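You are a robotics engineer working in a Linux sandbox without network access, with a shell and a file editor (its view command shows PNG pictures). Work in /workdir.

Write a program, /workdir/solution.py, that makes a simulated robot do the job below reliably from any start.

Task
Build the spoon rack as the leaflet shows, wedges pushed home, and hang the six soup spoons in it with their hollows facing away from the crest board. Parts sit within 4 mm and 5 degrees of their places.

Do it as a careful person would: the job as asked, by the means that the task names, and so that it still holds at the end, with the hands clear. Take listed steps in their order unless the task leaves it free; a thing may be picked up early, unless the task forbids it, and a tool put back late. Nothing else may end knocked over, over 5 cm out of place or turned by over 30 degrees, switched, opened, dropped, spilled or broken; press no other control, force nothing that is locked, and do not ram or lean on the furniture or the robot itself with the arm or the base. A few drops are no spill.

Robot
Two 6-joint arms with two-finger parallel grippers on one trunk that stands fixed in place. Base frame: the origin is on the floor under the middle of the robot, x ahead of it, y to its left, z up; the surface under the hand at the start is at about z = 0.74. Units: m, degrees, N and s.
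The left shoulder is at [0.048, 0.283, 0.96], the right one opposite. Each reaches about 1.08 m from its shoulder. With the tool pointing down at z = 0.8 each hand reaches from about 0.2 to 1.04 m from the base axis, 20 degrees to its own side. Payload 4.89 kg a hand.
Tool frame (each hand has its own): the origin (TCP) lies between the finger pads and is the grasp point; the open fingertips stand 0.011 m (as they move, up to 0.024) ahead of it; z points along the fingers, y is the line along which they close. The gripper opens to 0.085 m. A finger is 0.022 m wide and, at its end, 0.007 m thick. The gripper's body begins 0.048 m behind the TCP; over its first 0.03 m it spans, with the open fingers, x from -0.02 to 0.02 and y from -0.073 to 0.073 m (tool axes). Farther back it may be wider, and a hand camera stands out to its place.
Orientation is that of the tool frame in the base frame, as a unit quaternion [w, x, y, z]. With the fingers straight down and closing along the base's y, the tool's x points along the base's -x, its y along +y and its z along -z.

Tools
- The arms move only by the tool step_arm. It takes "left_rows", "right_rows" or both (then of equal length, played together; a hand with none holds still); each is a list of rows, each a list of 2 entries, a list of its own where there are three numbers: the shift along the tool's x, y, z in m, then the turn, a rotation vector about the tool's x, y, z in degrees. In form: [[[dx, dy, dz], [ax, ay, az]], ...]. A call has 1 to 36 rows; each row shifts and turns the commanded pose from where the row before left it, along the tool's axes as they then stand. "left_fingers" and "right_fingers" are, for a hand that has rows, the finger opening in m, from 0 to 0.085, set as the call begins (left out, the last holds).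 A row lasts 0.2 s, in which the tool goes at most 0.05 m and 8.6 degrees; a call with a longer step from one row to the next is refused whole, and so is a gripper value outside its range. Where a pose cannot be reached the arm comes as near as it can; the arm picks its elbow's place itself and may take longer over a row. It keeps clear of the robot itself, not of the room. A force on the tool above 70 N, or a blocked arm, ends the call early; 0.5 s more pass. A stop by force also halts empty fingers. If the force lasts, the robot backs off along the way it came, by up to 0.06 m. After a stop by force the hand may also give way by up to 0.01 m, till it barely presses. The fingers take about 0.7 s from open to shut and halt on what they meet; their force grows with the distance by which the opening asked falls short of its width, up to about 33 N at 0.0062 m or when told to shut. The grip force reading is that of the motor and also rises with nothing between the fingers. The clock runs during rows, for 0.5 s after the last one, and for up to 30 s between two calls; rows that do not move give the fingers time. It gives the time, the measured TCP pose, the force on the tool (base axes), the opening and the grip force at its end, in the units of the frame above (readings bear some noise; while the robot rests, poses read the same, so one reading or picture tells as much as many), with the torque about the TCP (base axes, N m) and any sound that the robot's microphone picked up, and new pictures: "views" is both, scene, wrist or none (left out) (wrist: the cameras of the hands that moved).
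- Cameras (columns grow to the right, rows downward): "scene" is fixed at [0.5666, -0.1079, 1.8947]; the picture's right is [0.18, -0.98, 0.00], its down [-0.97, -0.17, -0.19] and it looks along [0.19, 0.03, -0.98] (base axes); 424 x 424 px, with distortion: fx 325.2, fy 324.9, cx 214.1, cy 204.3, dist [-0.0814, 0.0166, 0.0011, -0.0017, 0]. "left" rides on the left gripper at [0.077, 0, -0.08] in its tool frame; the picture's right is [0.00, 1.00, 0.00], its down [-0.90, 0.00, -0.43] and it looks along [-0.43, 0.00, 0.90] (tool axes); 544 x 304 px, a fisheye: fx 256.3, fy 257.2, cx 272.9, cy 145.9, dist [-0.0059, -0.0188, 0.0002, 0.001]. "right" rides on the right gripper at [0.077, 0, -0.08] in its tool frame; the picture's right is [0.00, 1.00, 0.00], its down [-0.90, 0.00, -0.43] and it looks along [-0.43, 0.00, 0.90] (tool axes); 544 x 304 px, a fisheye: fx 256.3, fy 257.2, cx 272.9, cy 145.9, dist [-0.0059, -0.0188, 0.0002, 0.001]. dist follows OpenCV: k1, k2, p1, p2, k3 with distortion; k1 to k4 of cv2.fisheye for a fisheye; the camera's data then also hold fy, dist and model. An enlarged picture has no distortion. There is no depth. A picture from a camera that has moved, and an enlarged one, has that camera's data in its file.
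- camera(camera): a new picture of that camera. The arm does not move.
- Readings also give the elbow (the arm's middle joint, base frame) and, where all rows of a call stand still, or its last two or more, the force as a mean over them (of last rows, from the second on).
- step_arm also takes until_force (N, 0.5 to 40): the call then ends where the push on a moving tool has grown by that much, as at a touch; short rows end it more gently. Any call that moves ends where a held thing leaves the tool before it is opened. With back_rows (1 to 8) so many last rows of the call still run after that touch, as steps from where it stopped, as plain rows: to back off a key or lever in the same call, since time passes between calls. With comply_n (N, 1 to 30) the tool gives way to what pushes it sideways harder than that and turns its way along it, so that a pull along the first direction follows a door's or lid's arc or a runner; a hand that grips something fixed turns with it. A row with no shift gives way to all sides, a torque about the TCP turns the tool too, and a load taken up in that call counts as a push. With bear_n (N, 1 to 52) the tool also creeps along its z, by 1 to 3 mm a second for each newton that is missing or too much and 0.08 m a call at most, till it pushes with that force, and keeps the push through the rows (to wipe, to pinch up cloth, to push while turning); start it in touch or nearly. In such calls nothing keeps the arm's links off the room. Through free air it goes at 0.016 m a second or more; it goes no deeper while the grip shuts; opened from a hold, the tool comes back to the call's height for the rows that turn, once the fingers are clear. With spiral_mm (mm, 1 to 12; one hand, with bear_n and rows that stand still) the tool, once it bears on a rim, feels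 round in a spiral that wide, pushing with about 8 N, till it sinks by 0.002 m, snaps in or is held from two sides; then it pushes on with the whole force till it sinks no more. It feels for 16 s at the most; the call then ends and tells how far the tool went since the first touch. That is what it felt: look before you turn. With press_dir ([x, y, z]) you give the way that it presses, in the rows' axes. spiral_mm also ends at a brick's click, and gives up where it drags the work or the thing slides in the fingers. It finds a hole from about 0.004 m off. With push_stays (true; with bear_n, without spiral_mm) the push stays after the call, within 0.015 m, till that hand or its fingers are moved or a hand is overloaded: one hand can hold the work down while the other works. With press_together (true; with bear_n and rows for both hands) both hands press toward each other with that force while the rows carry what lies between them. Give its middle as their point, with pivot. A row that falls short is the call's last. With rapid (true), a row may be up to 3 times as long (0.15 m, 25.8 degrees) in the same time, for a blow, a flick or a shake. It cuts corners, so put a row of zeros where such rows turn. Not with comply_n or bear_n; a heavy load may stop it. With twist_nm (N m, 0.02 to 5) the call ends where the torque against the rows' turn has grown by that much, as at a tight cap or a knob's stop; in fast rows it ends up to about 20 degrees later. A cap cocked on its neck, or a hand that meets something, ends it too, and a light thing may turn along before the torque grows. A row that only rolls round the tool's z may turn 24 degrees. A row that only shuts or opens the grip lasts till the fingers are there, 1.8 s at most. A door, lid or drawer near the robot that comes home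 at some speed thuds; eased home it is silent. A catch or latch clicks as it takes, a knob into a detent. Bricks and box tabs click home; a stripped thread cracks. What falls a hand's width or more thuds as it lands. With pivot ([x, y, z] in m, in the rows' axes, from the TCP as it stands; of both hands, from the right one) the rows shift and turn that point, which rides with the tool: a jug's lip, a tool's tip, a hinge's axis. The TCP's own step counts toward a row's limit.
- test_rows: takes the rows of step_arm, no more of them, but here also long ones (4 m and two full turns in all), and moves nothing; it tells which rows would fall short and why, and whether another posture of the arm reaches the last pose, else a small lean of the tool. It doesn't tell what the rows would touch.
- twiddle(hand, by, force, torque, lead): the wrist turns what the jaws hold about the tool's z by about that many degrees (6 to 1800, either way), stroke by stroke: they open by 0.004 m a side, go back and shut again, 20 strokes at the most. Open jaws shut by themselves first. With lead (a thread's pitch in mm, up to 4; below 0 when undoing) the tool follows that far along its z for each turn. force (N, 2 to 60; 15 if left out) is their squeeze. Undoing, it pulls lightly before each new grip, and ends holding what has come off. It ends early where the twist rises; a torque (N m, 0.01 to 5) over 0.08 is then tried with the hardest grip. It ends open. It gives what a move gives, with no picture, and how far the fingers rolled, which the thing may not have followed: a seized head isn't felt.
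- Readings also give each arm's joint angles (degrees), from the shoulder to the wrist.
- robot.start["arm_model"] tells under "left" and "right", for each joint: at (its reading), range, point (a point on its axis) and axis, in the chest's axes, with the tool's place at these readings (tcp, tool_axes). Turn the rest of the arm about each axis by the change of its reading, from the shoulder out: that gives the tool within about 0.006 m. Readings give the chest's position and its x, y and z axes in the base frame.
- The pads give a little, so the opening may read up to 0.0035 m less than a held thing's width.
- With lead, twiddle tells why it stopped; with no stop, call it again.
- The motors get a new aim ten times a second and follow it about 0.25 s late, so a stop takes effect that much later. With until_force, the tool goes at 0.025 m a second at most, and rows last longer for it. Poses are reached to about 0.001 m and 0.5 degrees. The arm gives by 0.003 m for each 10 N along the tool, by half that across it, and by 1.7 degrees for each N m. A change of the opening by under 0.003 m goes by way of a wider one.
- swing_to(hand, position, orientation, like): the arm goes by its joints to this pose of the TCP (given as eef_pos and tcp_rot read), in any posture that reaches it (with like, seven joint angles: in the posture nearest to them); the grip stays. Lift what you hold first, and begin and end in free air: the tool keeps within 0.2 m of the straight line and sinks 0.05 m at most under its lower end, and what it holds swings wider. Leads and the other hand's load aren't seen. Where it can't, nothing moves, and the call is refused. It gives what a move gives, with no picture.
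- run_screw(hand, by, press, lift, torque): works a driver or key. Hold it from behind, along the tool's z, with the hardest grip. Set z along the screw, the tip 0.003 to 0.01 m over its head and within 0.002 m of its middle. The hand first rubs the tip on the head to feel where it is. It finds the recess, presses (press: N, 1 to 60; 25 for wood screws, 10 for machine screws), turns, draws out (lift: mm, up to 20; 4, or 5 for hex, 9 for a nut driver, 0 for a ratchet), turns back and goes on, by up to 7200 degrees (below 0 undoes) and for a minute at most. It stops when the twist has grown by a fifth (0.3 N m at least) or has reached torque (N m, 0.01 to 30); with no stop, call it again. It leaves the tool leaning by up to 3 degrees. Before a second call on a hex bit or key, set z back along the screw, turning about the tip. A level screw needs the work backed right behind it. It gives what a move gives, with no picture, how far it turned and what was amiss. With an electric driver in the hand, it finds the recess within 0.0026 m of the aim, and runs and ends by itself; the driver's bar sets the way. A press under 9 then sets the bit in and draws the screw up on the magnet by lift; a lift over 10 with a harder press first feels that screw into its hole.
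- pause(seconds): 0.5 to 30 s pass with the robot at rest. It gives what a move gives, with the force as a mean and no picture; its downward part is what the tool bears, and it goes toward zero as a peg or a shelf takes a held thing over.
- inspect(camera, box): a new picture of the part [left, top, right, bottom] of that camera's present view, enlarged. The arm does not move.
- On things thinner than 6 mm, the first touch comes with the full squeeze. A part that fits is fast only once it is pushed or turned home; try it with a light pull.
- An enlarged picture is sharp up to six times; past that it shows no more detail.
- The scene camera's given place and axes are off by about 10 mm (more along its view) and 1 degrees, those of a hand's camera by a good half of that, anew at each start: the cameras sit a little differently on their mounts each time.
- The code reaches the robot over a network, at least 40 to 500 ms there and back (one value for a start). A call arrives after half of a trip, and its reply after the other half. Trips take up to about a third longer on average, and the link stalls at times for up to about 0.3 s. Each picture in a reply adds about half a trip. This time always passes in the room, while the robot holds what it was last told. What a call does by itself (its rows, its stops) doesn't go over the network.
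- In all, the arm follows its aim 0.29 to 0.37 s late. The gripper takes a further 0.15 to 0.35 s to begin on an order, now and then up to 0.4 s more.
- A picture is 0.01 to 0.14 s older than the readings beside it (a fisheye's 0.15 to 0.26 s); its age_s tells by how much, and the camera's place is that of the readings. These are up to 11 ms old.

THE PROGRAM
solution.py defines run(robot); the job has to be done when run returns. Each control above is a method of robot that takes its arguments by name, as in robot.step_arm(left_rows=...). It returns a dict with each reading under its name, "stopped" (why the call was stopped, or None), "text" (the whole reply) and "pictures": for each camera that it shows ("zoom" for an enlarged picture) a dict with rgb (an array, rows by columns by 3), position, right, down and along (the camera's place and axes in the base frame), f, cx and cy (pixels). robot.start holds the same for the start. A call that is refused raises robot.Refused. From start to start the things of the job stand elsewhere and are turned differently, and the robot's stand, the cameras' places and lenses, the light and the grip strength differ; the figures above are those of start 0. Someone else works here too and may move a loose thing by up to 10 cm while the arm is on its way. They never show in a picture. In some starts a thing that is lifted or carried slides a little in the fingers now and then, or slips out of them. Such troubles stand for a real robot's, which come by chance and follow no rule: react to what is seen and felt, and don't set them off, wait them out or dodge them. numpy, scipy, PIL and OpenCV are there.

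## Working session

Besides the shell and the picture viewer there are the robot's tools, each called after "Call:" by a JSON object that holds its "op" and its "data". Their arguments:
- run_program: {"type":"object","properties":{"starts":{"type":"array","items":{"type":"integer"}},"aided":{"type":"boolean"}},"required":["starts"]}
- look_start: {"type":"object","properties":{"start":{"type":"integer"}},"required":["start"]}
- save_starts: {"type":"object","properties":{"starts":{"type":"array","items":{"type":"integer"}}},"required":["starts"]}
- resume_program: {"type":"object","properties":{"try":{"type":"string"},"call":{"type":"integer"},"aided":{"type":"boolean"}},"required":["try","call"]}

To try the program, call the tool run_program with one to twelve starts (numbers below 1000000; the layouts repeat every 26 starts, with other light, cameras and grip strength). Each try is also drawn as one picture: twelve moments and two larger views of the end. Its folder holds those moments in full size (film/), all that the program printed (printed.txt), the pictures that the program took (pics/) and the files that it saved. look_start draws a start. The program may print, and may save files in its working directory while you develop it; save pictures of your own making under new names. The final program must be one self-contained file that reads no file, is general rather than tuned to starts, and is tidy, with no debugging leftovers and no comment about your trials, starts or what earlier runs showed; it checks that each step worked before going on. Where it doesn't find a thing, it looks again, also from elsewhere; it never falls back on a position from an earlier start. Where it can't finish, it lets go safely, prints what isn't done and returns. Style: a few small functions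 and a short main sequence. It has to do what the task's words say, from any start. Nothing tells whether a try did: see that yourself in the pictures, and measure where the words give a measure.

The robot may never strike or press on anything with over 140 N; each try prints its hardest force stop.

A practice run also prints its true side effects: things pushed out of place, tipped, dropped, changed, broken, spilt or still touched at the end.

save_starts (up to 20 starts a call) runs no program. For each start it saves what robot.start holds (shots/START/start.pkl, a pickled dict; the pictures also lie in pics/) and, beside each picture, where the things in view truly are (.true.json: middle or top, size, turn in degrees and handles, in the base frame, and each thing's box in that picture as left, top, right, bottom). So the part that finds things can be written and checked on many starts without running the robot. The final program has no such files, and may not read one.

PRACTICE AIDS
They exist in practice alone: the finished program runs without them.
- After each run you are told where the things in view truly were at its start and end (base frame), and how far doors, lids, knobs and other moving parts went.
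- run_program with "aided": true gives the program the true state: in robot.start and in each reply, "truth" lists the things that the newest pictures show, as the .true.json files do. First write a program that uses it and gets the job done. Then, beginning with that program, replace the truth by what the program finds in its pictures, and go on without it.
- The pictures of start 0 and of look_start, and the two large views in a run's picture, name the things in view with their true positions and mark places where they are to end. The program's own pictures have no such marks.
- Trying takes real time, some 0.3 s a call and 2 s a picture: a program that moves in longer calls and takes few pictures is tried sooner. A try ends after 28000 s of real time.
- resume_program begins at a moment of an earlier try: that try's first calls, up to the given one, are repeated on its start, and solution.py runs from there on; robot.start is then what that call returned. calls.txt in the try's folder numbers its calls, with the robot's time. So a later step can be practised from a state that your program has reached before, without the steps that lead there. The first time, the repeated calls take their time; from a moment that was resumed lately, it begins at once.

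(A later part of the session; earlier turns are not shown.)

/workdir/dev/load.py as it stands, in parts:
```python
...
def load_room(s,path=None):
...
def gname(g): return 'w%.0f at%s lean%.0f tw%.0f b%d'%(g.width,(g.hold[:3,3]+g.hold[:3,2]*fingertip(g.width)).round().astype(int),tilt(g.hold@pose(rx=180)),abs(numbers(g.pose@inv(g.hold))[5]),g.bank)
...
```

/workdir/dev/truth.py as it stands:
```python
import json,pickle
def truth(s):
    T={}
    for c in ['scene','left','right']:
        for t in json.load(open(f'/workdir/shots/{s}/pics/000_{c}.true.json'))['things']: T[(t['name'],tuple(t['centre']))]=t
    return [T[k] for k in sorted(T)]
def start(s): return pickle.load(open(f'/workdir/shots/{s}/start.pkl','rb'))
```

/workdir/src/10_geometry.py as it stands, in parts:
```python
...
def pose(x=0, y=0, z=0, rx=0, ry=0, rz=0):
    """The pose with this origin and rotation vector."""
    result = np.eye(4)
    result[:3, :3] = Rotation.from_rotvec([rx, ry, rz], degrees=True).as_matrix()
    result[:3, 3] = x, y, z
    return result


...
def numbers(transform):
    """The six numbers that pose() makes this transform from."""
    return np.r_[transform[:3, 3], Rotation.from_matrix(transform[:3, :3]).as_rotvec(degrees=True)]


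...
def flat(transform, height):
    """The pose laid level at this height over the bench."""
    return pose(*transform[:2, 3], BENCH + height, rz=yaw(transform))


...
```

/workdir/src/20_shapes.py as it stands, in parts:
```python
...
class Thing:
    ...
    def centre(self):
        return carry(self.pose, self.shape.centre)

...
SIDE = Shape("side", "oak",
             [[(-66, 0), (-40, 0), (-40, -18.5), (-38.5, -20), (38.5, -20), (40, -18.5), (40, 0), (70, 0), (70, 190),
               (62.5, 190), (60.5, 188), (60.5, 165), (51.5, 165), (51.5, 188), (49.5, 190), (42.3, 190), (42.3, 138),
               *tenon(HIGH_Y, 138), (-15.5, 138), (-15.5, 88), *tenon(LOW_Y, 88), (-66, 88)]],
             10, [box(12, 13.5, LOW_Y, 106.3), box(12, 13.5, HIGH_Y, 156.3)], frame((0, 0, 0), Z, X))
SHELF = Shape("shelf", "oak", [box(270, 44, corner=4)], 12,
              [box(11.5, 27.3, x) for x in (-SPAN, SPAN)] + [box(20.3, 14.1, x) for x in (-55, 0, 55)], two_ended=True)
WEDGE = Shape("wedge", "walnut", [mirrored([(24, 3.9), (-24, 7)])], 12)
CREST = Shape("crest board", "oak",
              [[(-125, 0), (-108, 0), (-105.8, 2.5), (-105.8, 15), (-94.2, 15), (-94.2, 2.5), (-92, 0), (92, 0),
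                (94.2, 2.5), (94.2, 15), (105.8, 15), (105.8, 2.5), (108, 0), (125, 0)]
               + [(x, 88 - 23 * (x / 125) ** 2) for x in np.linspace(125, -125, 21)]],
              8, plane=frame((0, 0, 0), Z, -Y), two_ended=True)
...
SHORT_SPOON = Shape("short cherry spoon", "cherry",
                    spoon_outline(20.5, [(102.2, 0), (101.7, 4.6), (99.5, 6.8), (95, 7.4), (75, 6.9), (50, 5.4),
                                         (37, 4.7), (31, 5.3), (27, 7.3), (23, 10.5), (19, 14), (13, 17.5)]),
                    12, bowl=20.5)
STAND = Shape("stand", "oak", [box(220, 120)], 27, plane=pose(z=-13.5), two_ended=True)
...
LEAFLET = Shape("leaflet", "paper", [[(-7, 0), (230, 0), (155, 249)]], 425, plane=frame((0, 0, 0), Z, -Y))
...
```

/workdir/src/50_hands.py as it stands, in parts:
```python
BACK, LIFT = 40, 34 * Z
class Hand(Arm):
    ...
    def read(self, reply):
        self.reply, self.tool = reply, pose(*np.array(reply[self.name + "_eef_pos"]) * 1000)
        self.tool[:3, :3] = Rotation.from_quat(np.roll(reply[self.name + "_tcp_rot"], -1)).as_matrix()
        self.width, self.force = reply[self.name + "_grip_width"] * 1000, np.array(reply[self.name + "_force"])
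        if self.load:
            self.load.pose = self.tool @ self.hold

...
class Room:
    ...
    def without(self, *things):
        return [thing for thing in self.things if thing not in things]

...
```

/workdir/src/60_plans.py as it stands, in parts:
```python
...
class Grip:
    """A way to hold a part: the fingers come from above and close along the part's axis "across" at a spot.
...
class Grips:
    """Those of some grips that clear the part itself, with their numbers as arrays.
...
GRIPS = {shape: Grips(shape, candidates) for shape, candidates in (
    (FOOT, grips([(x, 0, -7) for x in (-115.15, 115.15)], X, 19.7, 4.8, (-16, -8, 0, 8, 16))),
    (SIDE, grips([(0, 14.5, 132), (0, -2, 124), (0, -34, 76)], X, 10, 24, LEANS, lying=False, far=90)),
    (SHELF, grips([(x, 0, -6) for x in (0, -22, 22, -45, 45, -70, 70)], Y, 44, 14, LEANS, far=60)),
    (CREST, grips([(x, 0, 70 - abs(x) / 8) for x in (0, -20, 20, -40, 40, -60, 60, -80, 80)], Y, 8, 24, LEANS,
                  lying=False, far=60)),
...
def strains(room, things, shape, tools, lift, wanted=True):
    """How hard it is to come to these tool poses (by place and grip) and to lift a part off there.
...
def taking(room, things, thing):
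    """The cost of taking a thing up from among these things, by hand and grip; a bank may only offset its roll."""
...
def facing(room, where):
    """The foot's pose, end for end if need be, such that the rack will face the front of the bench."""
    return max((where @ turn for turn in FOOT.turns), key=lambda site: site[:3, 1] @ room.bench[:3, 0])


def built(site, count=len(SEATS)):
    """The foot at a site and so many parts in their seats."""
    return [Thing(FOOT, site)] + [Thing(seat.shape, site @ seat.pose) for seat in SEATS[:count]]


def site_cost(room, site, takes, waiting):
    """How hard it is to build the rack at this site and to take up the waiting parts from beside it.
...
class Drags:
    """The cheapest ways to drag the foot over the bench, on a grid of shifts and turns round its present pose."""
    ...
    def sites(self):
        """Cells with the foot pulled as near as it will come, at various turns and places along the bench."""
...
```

View /workdir/tmp/a.png

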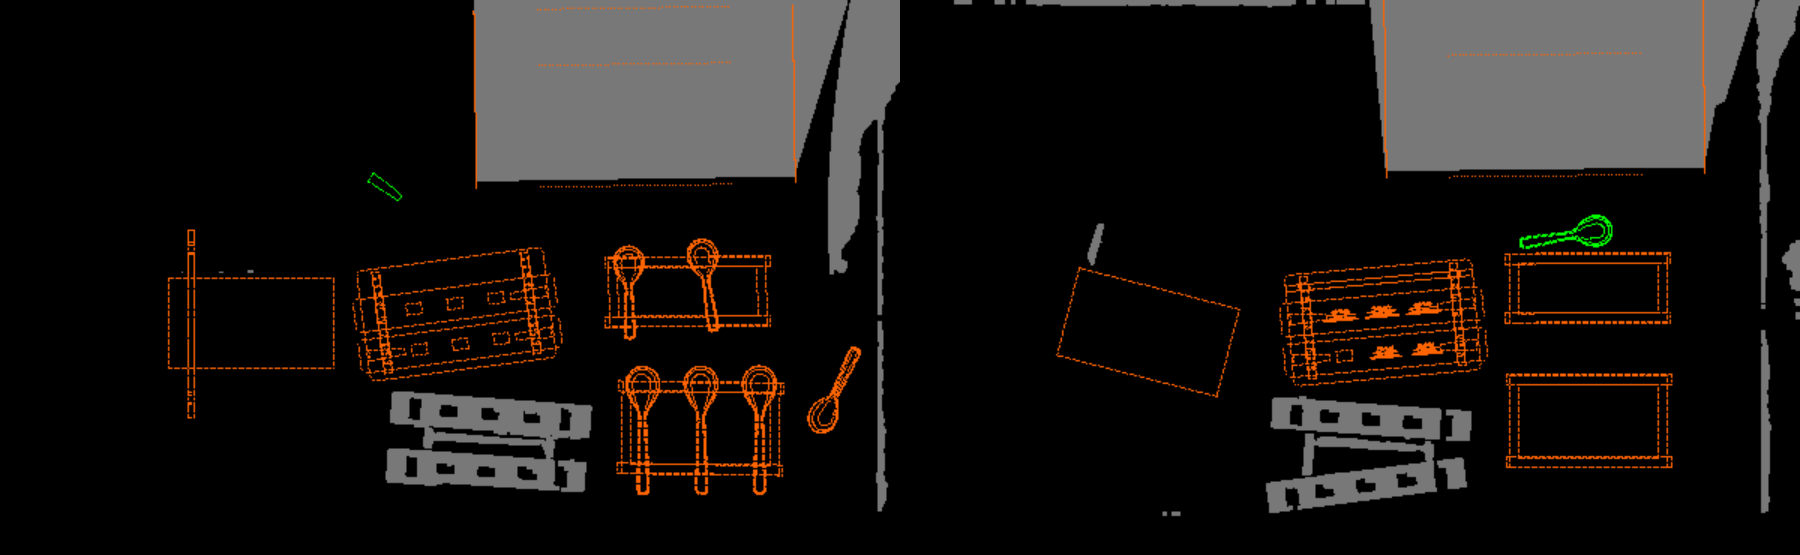

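```bash
cd /workdir; export OMP_NUM_THREADS=1 OPENBLAS_NUM_THREADS=1; cat > tmp/w5.py <<'E'
exec(open('/workdir/dev/load.py').read())
room=load_room(3); t=min((t for t in room.things if t.shape is SHORT_SPOON),key=lambda t:norm(t.centre[:2]-(960,-320))); t.pose=flat(t.pose,6); print(numbers(t.pose))
R=np.random.default_rng(0); C=[]
for _ in range(8000):
    x=R.uniform(32,92); w=np.interp(x,(34,60,88),(24,17,15))
    C.append(Grip((x,0,R.choice([-6,-6,-4])),Y,w,R.choice([6,9,12]),R.uniform(-60,60),R.choice([-1,1]),R.uniform(-60,60)*R.choice([0,1,1,1]),R.uniform(-20,20)*R.choice([0,1]),True,True,0))
G=GRIPS[SHORT_SPOON]=Grips(SHORT_SPOON,C)
c=(G.costs+strains(room,room.without(t),t.shape,(t.pose@G.poses)[None],LIFT)[0]).min(0); print(np.isfinite(c).sum())
for i in np.argsort(c)[:10]: print(round(c[i],1),gname(G.each[i]),round(G.each[i].opening))
print('no bank'); c[G.banks!=0]=np.inf
for i in np.argsort(c)[:5]: print(round(c[i],1),gname(G.each[i]),round(G.each[i].opening))
E
cat > tmp/w6.py <<'E'
exec(open('/workdir/dev/load.py').read())
room=load_room(7); t=max((t for t in room.things if t.shape is WEDGE),key=lambda t:t.centre[0])
takes = {shape: np.max([taking(room, room.things, thing) for thing in room.things if thing.shape is shape], 0) for shape in (SIDE, CREST)}
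drags=Drags(room); sh=[x for x in room.things if x.shape is SHELF]
for cell in drags.sites():
    site=facing(room,drags.places[cell]); around=[thing for thing in room.things if thing.shape in (STAND, LEAFLET, CREST)]
    print(numbers(site)[[0,1,5]].round(),'%.1f %.1f %.1f'%(site_cost(room,site,takes,sh),drags.costs[cell]/10,taking(room,built(site,4)+around,t).min()))
E
(timeout 500 python tmp/w5.py > tmp/o1.txt 2>&1 &  timeout 500 python tmp/w6.py > tmp/o2.txt 2>&1; wait); cat tmp/o1.txt; cat tmp/o2.txt | paste - - 
```

```text
[ 966.05 -349.81  746.      0.      0.     99.58]
32
5.8 w24 at[34  0 -2] lean6 tw55 b0 85
6.2 w23 at[39  0 -2] lean6 tw56 b0 84
6.5 w24 at[32  0 -3] lean12 tw56 b0 85
6.6 w23 at[39  0 -2] lean5 tw59 b0 85
6.7 w24 at[33  0 -4] lean6 tw57 b0 85
6.8 w20 at[49  0 -4] lean4 tw57 b0 85
6.8 w22 at[40  0 -3] lean13 tw58 b0 85
7.0 w23 at[42  0  3] lean33 tw58 b0 85
7.3 w23 at[38  0 -2] lean15 tw57 b0 85
7.3 w23 at[39  0 -2] lean17 tw58 b0 85
no bank
5.8 w24 at[34  0 -2] lean6 tw55 b0 85
6.2 w23 at[39  0 -2] lean6 tw56 b0 84
6.5 w24 at[32  0 -3] lean12 tw56 b0 85
6.6 w23 at[39  0 -2] lean5 tw59 b0 85
6.7 w24 at[33  0 -4] lean6 tw57 b0 85
[873. -63. -95.] inf 2.5 5.8	[881. -33. -95.] inf 1.8 inf
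[881. -63. -99.] inf 1.9 6.1	[881. -73. -91.] inf 2.0 5.5
[881.  -3. -95.] inf 2.4 inf	[889. -33. -99.] inf 1.2 inf
[889.  -3. -99.] inf 1.8 inf	[ 897.  -53. -107.] inf 0.7 inf
[897.  -3. -83.] 28.1 1.6 inf	[897. -13. -83.] 27.5 1.6 inf
[897. -63. -83.] 38.2 1.7 inf	[897. -73. -83.] inf 1.8 inf
[ 905.  -33. -107.] inf 0.5 inf	[ 905.   -3. -107.] inf 0.6 inf
[905.  -3. -75.] inf 1.7 inf	[913. -13. -75.] inf 1.4 inf
[913. -53. -75.] inf 1.4 inf	[ 921.  -43. -119.] inf 0.8 inf
[ 921.  -33. -119.] inf 0.9 inf	[ 929.  -53. -127.] inf 1.1 inf
[ 929.  -33. -127.] inf 1.1 inf	[929. -43. -63.] inf 1.8 inf
[929. -33. -63.] inf 1.8 inf	[ 929.   -3. -127.] inf 2.1 inf
[ 945.   -3. -123.] inf 2.3 inf	[ 945.   27. -135.] inf 3.9 inf
[ 969.   27. -123.] inf 3.8 inf	[ 977.   57. -131.] inf 3.4 inf
[ 985.   27. -115.] inf 3.1 inf	[ 985.   57. -123.] inf 3.4 inf
[1001.   87. -131.] inf 3.7 inf	[1009.   87. -123.] inf 3.6 inf
[1025.  117. -123.] inf 4.0 inf	[1025.  117. -127.] inf 4.0 inf
```

```bash
cd /workdir && wc src/*.py dev/*.py && cat dev/build.sh dev/sub.py
```

```text
   107    407   3165 src/10_geometry.py
   158   1253   9258 src/20_shapes.py
   250   1721  14222 src/30_vision.py
    79    790   4808 src/40_arms.py
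   217   1359  11539 src/50_hands.py
    31    255   1988 src/55_views.py
   286   2297  16652 src/60_plans.py
   176   1134   8890 src/70_survey.py
   317   1835  14758 src/80_tasks.py
    12     30    377 src/90_main.py
    37    140   2276 dev/base0.py
    99    811   6909 dev/debug.py
    27    182   1528 dev/e1.py
    31    206   1688 dev/e2.py
    75    574   4689 dev/e3.py
    28    285   1998 dev/e4.py
   103    584   4924 dev/exp.py
    20    173   1435 dev/fake.py
   102    426   6300 dev/load.py
    33    225   1959 dev/s1.py
     5     12    194 dev/sub.py
    25    159   1723 dev/sum.py
     7     24    321 dev/truth.py
    58    146   3315 dev/vis0.py
  2283  15028 124916 total
#!/bin/bash
# usage: dev/build.sh [extra files...]
cd /workdir; python - "$@" <<'P'
import glob,sys
parts=[open(f).read().strip('\n') for f in sorted(glob.glob('src/*.py'))+sys.argv[1:]]
open('solution.py','w').write('\n\n\n'.join(parts)+'\n')
P
python -m py_compile solution.py && wc -l solution.py; rm -rf __pycache__
def sub(p,*pairs):
    p='/workdir/src/'+p; s=open(p).read()
    for a,b in zip(pairs[::2],pairs[1::2]):
        assert s.count(a)==1,(p,a,s.count(a)); s=s.replace(a,b)
    open(p,'w').write(s)
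```

```bash
cd /workdir && cat src/10_geometry.py src/20_shapes.py
```

```text
"""Builds the spoon rack and hangs the six spoons in it.

Lengths are in mm and angles in degrees; a pose is a 4 x 4 matrix. The rack's frame lies in the middle of
the foot's top, with x along the foot, y towards the crest board and z up.
"""
import functools
import itertools

import cv2
import numpy as np
from numpy.linalg import inv, norm
from scipy import ndimage, optimize, spatial
from scipy.sparse import csgraph
from scipy.spatial.transform import Rotation

X, Y, Z = np.eye(3)
BENCH = 740


class Trouble(Exception):
    """A step did not work."""


# ---------------------------------------------------------------- poses

def pose(x=0, y=0, z=0, rx=0, ry=0, rz=0):
    """The pose with this origin and rotation vector."""
    result = np.eye(4)
    result[:3, :3] = Rotation.from_rotvec([rx, ry, rz], degrees=True).as_matrix()
    result[:3, 3] = x, y, z
    return result


def frame(origin, y, z):
    """The pose with this origin and z axis whose y axis is nearest to y."""
    z = unit(z)
    x = unit(np.cross(y, z))
    result = np.eye(4)
    result[:3] = np.column_stack([x, np.cross(z, x), z, origin])
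    return result


def numbers(transform):
    """The six numbers that pose() makes this transform from."""
    return np.r_[transform[:3, 3], Rotation.from_matrix(transform[:3, :3]).as_rotvec(degrees=True)]


def unit(vector):
    return vector / np.maximum(norm(vector, axis=-1, keepdims=True), 1e-9)


def heading(angle):
    return np.array([np.cos(np.radians(angle)), np.sin(np.radians(angle)), 0])


def carry(transform, points):
    return np.asarray(points) @ transform[:3, :3].T + transform[:3, 3]


def shifted(transform, shift):
    result = transform.copy()
    result[..., :3, 3] += shift
    return result


def apart(first, second):
    """Distance and angle between two poses."""
    step = numbers(inv(first) @ second)
    return norm(step[:3]), norm(step[3:])


def remoteness(first, second, weight=1):
    """How far poses lie apart, with a degree counted as 2 mm and their distance by this weight."""
    return norm((first - second)[..., :3, :] * (81, 81, 81, weight), axis=(-2, -1))


def between(first, second, step, turn=7.5):
    """Poses along the straight way from first to second, the first left out."""
    whole = numbers(inv(first) @ second)
    count = int(max(norm(whole[:3]) / step, norm(whole[3:]) / turn) + 1 - 1e-6) or 1
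    return [first @ pose(*whole * (i + 1) / count) for i in range(count)]


def levelled(transform):
    """The pose rolled about its x axis till its y axis is level."""
    across = np.cross(Z, transform[:3, 0])
    return frame(transform[:3, 3], across, np.cross(transform[:3, 0], across))


def roll(transform):
    """The angle by which the pose is rolled about its x axis."""
    return numbers(inv(levelled(transform)) @ transform)[3]


def flat(transform, height):
    """The pose laid level at this height over the bench."""
    return pose(*transform[:2, 3], BENCH + height, rz=yaw(transform))


def tilt(transform):
    return np.degrees(np.arccos(np.clip(transform[2, 2], -1, 1)))


def yaw(transform):
    return np.degrees(np.arctan2(transform[1, 0], transform[0, 0]))


# ---------------------------------------------------------------- the parts

class Field:
    """Signed distance to a region of a plane that is given as a raster."""

    def __init__(self, inside, corner, cell):
        self.corner, self.cell = np.asarray(corner, float), cell
        outer, inner = (cv2.distanceTransform(m.astype(np.uint8), cv2.DIST_L2, 0) for m in (~inside, inside))
        self.values = np.float16(np.minimum(np.where(inside, 0.5 - inner, outer - 0.5) * cell, 2000))

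    def __call__(self, points):
        x, y = ((points[..., axis] - self.corner[axis]) / self.cell for axis in (0, 1))
        row, column = (np.clip(index, 0, size - 1) for index, size in zip((y, x), self.values.shape))
        return self.values[np.int32(row + 0.5), np.int32(column + 0.5)] + np.hypot(x - column, y - row) * self.cell


def extruded(flat, across):
    """Distance to a solid, from the distances to its outline and to its faces."""
    return np.hypot(np.maximum(flat, 0), np.maximum(across, 0)) + np.minimum(np.maximum(flat, across), 0)


BOWL_SECTION = np.array([(1, 6), (0, 5), (4, -1), (10.5, -6)])
HANDLE_SECTION = np.array([(2, 3), (0, 0.8), (0.4, -4), (2.2, -6)])


class Shape:
    """A board cut to outlines (counterclockwise) with holes; plane places the outlines in the part's frame.

    A spoon has a bowl of some radius, and a rounded section.
    """

    def __init__(self, name, material, outlines, thick, holes=(), plane=pose(), bowl=0, two_ended=False):
        self.name, self.material, self.thick, self.plane, self.bowl = name, material, thick, plane, bowl
        self.turns = [pose(), pose(rz=180)] if two_ended else [pose()]
        outlines = np.array(outlines, float)
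        loops = [*outlines] + [np.array(hole, float)[::-1] for hole in holes]
        self.low, self.high = np.r_[outlines.min((0, 1)), -thick / 2], np.r_[outlines.max((0, 1)), thick / 2]
        self.centre, self.radius = carry(plane, (self.low + self.high) / 2), norm(self.high - self.low) / 2
        corner = self.low[:2] - 40
        inside = np.zeros(np.rint((self.high[:2] + 40 - corner) * 4).astype(int)[::-1], np.uint8)
        cv2.fillPoly(inside, [np.rint((loop - corner) * 64).astype(np.int32) for loop in loops], 1, shift=4)
        self.field = Field(inside > 0, corner, 0.25)
        edges = np.array([edge for loop in loops for edge in self.edges(loop)]) @ plane[:3, :3].T
        self.points, self.tangents, self.faces = edges[:, 0] + plane[:3, 3], edges[:, 1], edges[:, 2:]
        rim = np.array([np.r_[a + (b - a) * t, z] for loop in outlines for a, b in zip(loop, np.roll(loop, -1, 0))
                        for t in np.arange(0, 1, 8 / max(norm(b - a), 1e-6)) for z in (-thick / 2, thick / 2)])
        self.balls = np.c_[carry(plane, rim), np.zeros(len(rim))]

    def section(self, x):
        """The corners of the section at the outline, from the top down: how far in each lies, and how high."""
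        if not self.bowl:
            return np.array([(0, self.thick / 2), (0, -self.thick / 2)])
        share = np.interp(x / self.bowl, (0.5, 1.6), (0, 1))
        return (1 - share) * BOWL_SECTION + share * HANDLE_SECTION

    def edges(self, loop):
        """Samples of the edges of a loop: point, tangent and the normals of the two faces that meet there."""
        loop = np.c_[loop, np.zeros(len(loop))]
        for before, a, b in zip(np.roll(loop, 1, 0), loop, np.roll(loop, -1, 0)):
            along, last, count = unit(b - a), unit(a - before), int(norm(b - a) / 2.5 + (0.8 if self.bowl else -0.3))
            out = np.cross(along, Z)
            for point in a + np.outer(np.arange(count) + 0.5, b - a) / max(count, 1):
                corners = point + self.section(point[0]) @ [-out, Z]
                faces = [Z, *unit(np.cross(np.diff(corners, axis=0), along)), -Z]
                yield from zip(corners, itertools.repeat(along), faces, faces[1:])
            if along @ last < 0.8 and not self.bowl:
                for t in np.linspace(-0.3, 0.3, max(3, int(self.thick / 8))):
                    yield a + Z * self.thick * t, Z, np.cross(last, Z), out


class Thing:
    """A shape at a pose.

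    seat is its place in the rack once it is there, and origin the pose it was last taken from. awry tells that it has
    to be laid down and gripped anew before it can go in the rack, relays how often that was done.
    """

    def __init__(self, shape, where):
        self.shape, self.pose, self.origin, self.seat, self.awry, self.relays = shape, where, where, None, False, 0

    @property
    def centre(self):
        return carry(self.pose, self.shape.centre)

    def distance(self, points):
        local = carry(inv(self.pose @ self.shape.plane), points)
        return extruded(self.shape.field(local), abs(local[..., 2]) - self.shape.thick / 2)

    def hides(self, points, eye):
        """Which points lie behind this thing as seen from the eye."""
        sight, middle = points - eye, self.centre - eye
        hidden = (middle ** 2).sum(-1) - (sight * middle).sum(-1) ** 2 / (sight ** 2).sum(-1) < self.shape.radius ** 2
        back = inv(self.pose @ self.shape.plane)
        start, ray = carry(back, points[hidden]), 1e-9 - sight[hidden] @ back[:3, :3].T
        bounds = np.stack([self.shape.low - start, self.shape.high - start]) / ray
        enter, leave = np.maximum(bounds.min(0).max(1), 0), np.minimum(bounds.max(0).min(1), 1)
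        inside = (leave - enter) * norm(ray, axis=1) > 0.5
        steps = np.linspace(enter[inside], leave[inside], 24)[..., None]
        inside[inside] = self.shape.field(start[inside] + steps * ray[inside]).min(0) < -0.4
        hidden[hidden] = inside
        return hidden


def box(width, height, x=0, y=0, corner=0):
    """Outline of a rectangle with rounded corners."""
    arcs = [(q, a) for q in range(4) for a in ((0, 30, 60, 90) if corner else (45,))]
    return [np.sign(heading(90 * q + 45)[:2]) * (width / 2 - corner, height / 2 - corner)
            + corner * heading(90 * q + a)[:2] + (x, y) for q, a in arcs]


def mirrored(half):
    """Outline from its upper half, which runs from right to left."""
    return list(half) + [(x, -y) for x, y in half[::-1] if y]


def spoon_outline(radius, stem):
    """Outline with the bowl's middle at the origin and the handle along x."""
    return [mirrored(stem + [tuple(heading(a)[:2] * (radius + 1.5 * (a > 90), radius)) for a in range(70, 180, 10)]
                     + [(-radius - 1.5, 0)])]


def tenon(y, z):
    return [(y + 13, z), (y + 13, z + 32.5), (y + 10.5, z + 35), (y - 10.5, z + 35), (y - 13, z + 32.5), (y - 13, z)]


SPAN, LOW_Y, HIGH_Y, CREST_Y = 100, -40, 14.5, 56
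FOOT = Shape("foot", "oak", [box(250, 148, corner=7)], 22, [box(10.6, 80.8, x) for x in (-SPAN, SPAN)],
             pose(z=-11), two_ended=True)
SIDE = Shape("side", "oak",
             [[(-66, 0), (-40, 0), (-40, -18.5), (-38.5, -20), (38.5, -20), (40, -18.5), (40, 0), (70, 0), (70, 190),
               (62.5, 190), (60.5, 188), (60.5, 165), (51.5, 165), (51.5, 188), (49.5, 190), (42.3, 190), (42.3, 138),
               *tenon(HIGH_Y, 138), (-15.5, 138), (-15.5, 88), *tenon(LOW_Y, 88), (-66, 88)]],
             10, [box(12, 13.5, LOW_Y, 106.3), box(12, 13.5, HIGH_Y, 156.3)], frame((0, 0, 0), Z, X))
SHELF = Shape("shelf", "oak", [box(270, 44, corner=4)], 12,
              [box(11.5, 27.3, x) for x in (-SPAN, SPAN)] + [box(20.3, 14.1, x) for x in (-55, 0, 55)], two_ended=True)
WEDGE = Shape("wedge", "walnut", [mirrored([(24, 3.9), (-24, 7)])], 12)
CREST = Shape("crest board", "oak",
              [[(-125, 0), (-108, 0), (-105.8, 2.5), (-105.8, 15), (-94.2, 15), (-94.2, 2.5), (-92, 0), (92, 0),
                (94.2, 2.5), (94.2, 15), (105.8, 15), (105.8, 2.5), (108, 0), (125, 0)]
               + [(x, 88 - 23 * (x / 125) ** 2) for x in np.linspace(125, -125, 21)]],
              8, plane=frame((0, 0, 0), Z, -Y), two_ended=True)
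LONG_SPOON = Shape("long ash spoon", "ash",
                   spoon_outline(23, [(146.5, 0), (146, 5), (143.5, 7.3), (139, 8), (115, 7.5), (75, 6), (48, 4.9),
                                      (41, 5.2), (35, 6.8), (30, 9.8), (23, 14.8), (15, 19.3)]), 12, bowl=23)
SHORT_SPOON = Shape("short cherry spoon", "cherry",
                    spoon_outline(20.5, [(102.2, 0), (101.7, 4.6), (99.5, 6.8), (95, 7.4), (75, 6.9), (50, 5.4),
                                         (37, 4.7), (31, 5.3), (27, 7.3), (23, 10.5), (19, 14), (13, 17.5)]),
                    12, bowl=20.5)
STAND = Shape("stand", "oak", [box(220, 120)], 27, plane=pose(z=-13.5), two_ended=True)
RESTS = {Shape("spoon rest", "walnut", [box(210, gauge + 12)], 6, [box(186, gauge - 12)], two_ended=True):
         Shape("rest's rails", "walnut", [box(220, 14, 0, y) for y in (-gauge / 2, gauge / 2)], 14) for gauge in (79, 109.5)}
LEAFLET = Shape("leaflet", "paper", [[(-7, 0), (230, 0), (155, 249)]], 425, plane=frame((0, 0, 0), Z, -Y))
LEAFLET_HEM = Shape("leaflet's hem", "paper", [box(14, 425)], 1, two_ended=True)
SMALL = (WEDGE, LONG_SPOON, SHORT_SPOON)
GROUPS = {STAND: [(STAND, pose()), (SIDE, pose()), (SIDE, pose(x=80)), (CREST, pose(x=-80, z=-20, rz=90))],
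          LEAFLET_HEM: [(LEAFLET, pose())], **{base: [(base, pose()), (RESTS[base], pose(z=4))] for base in RESTS}}
```

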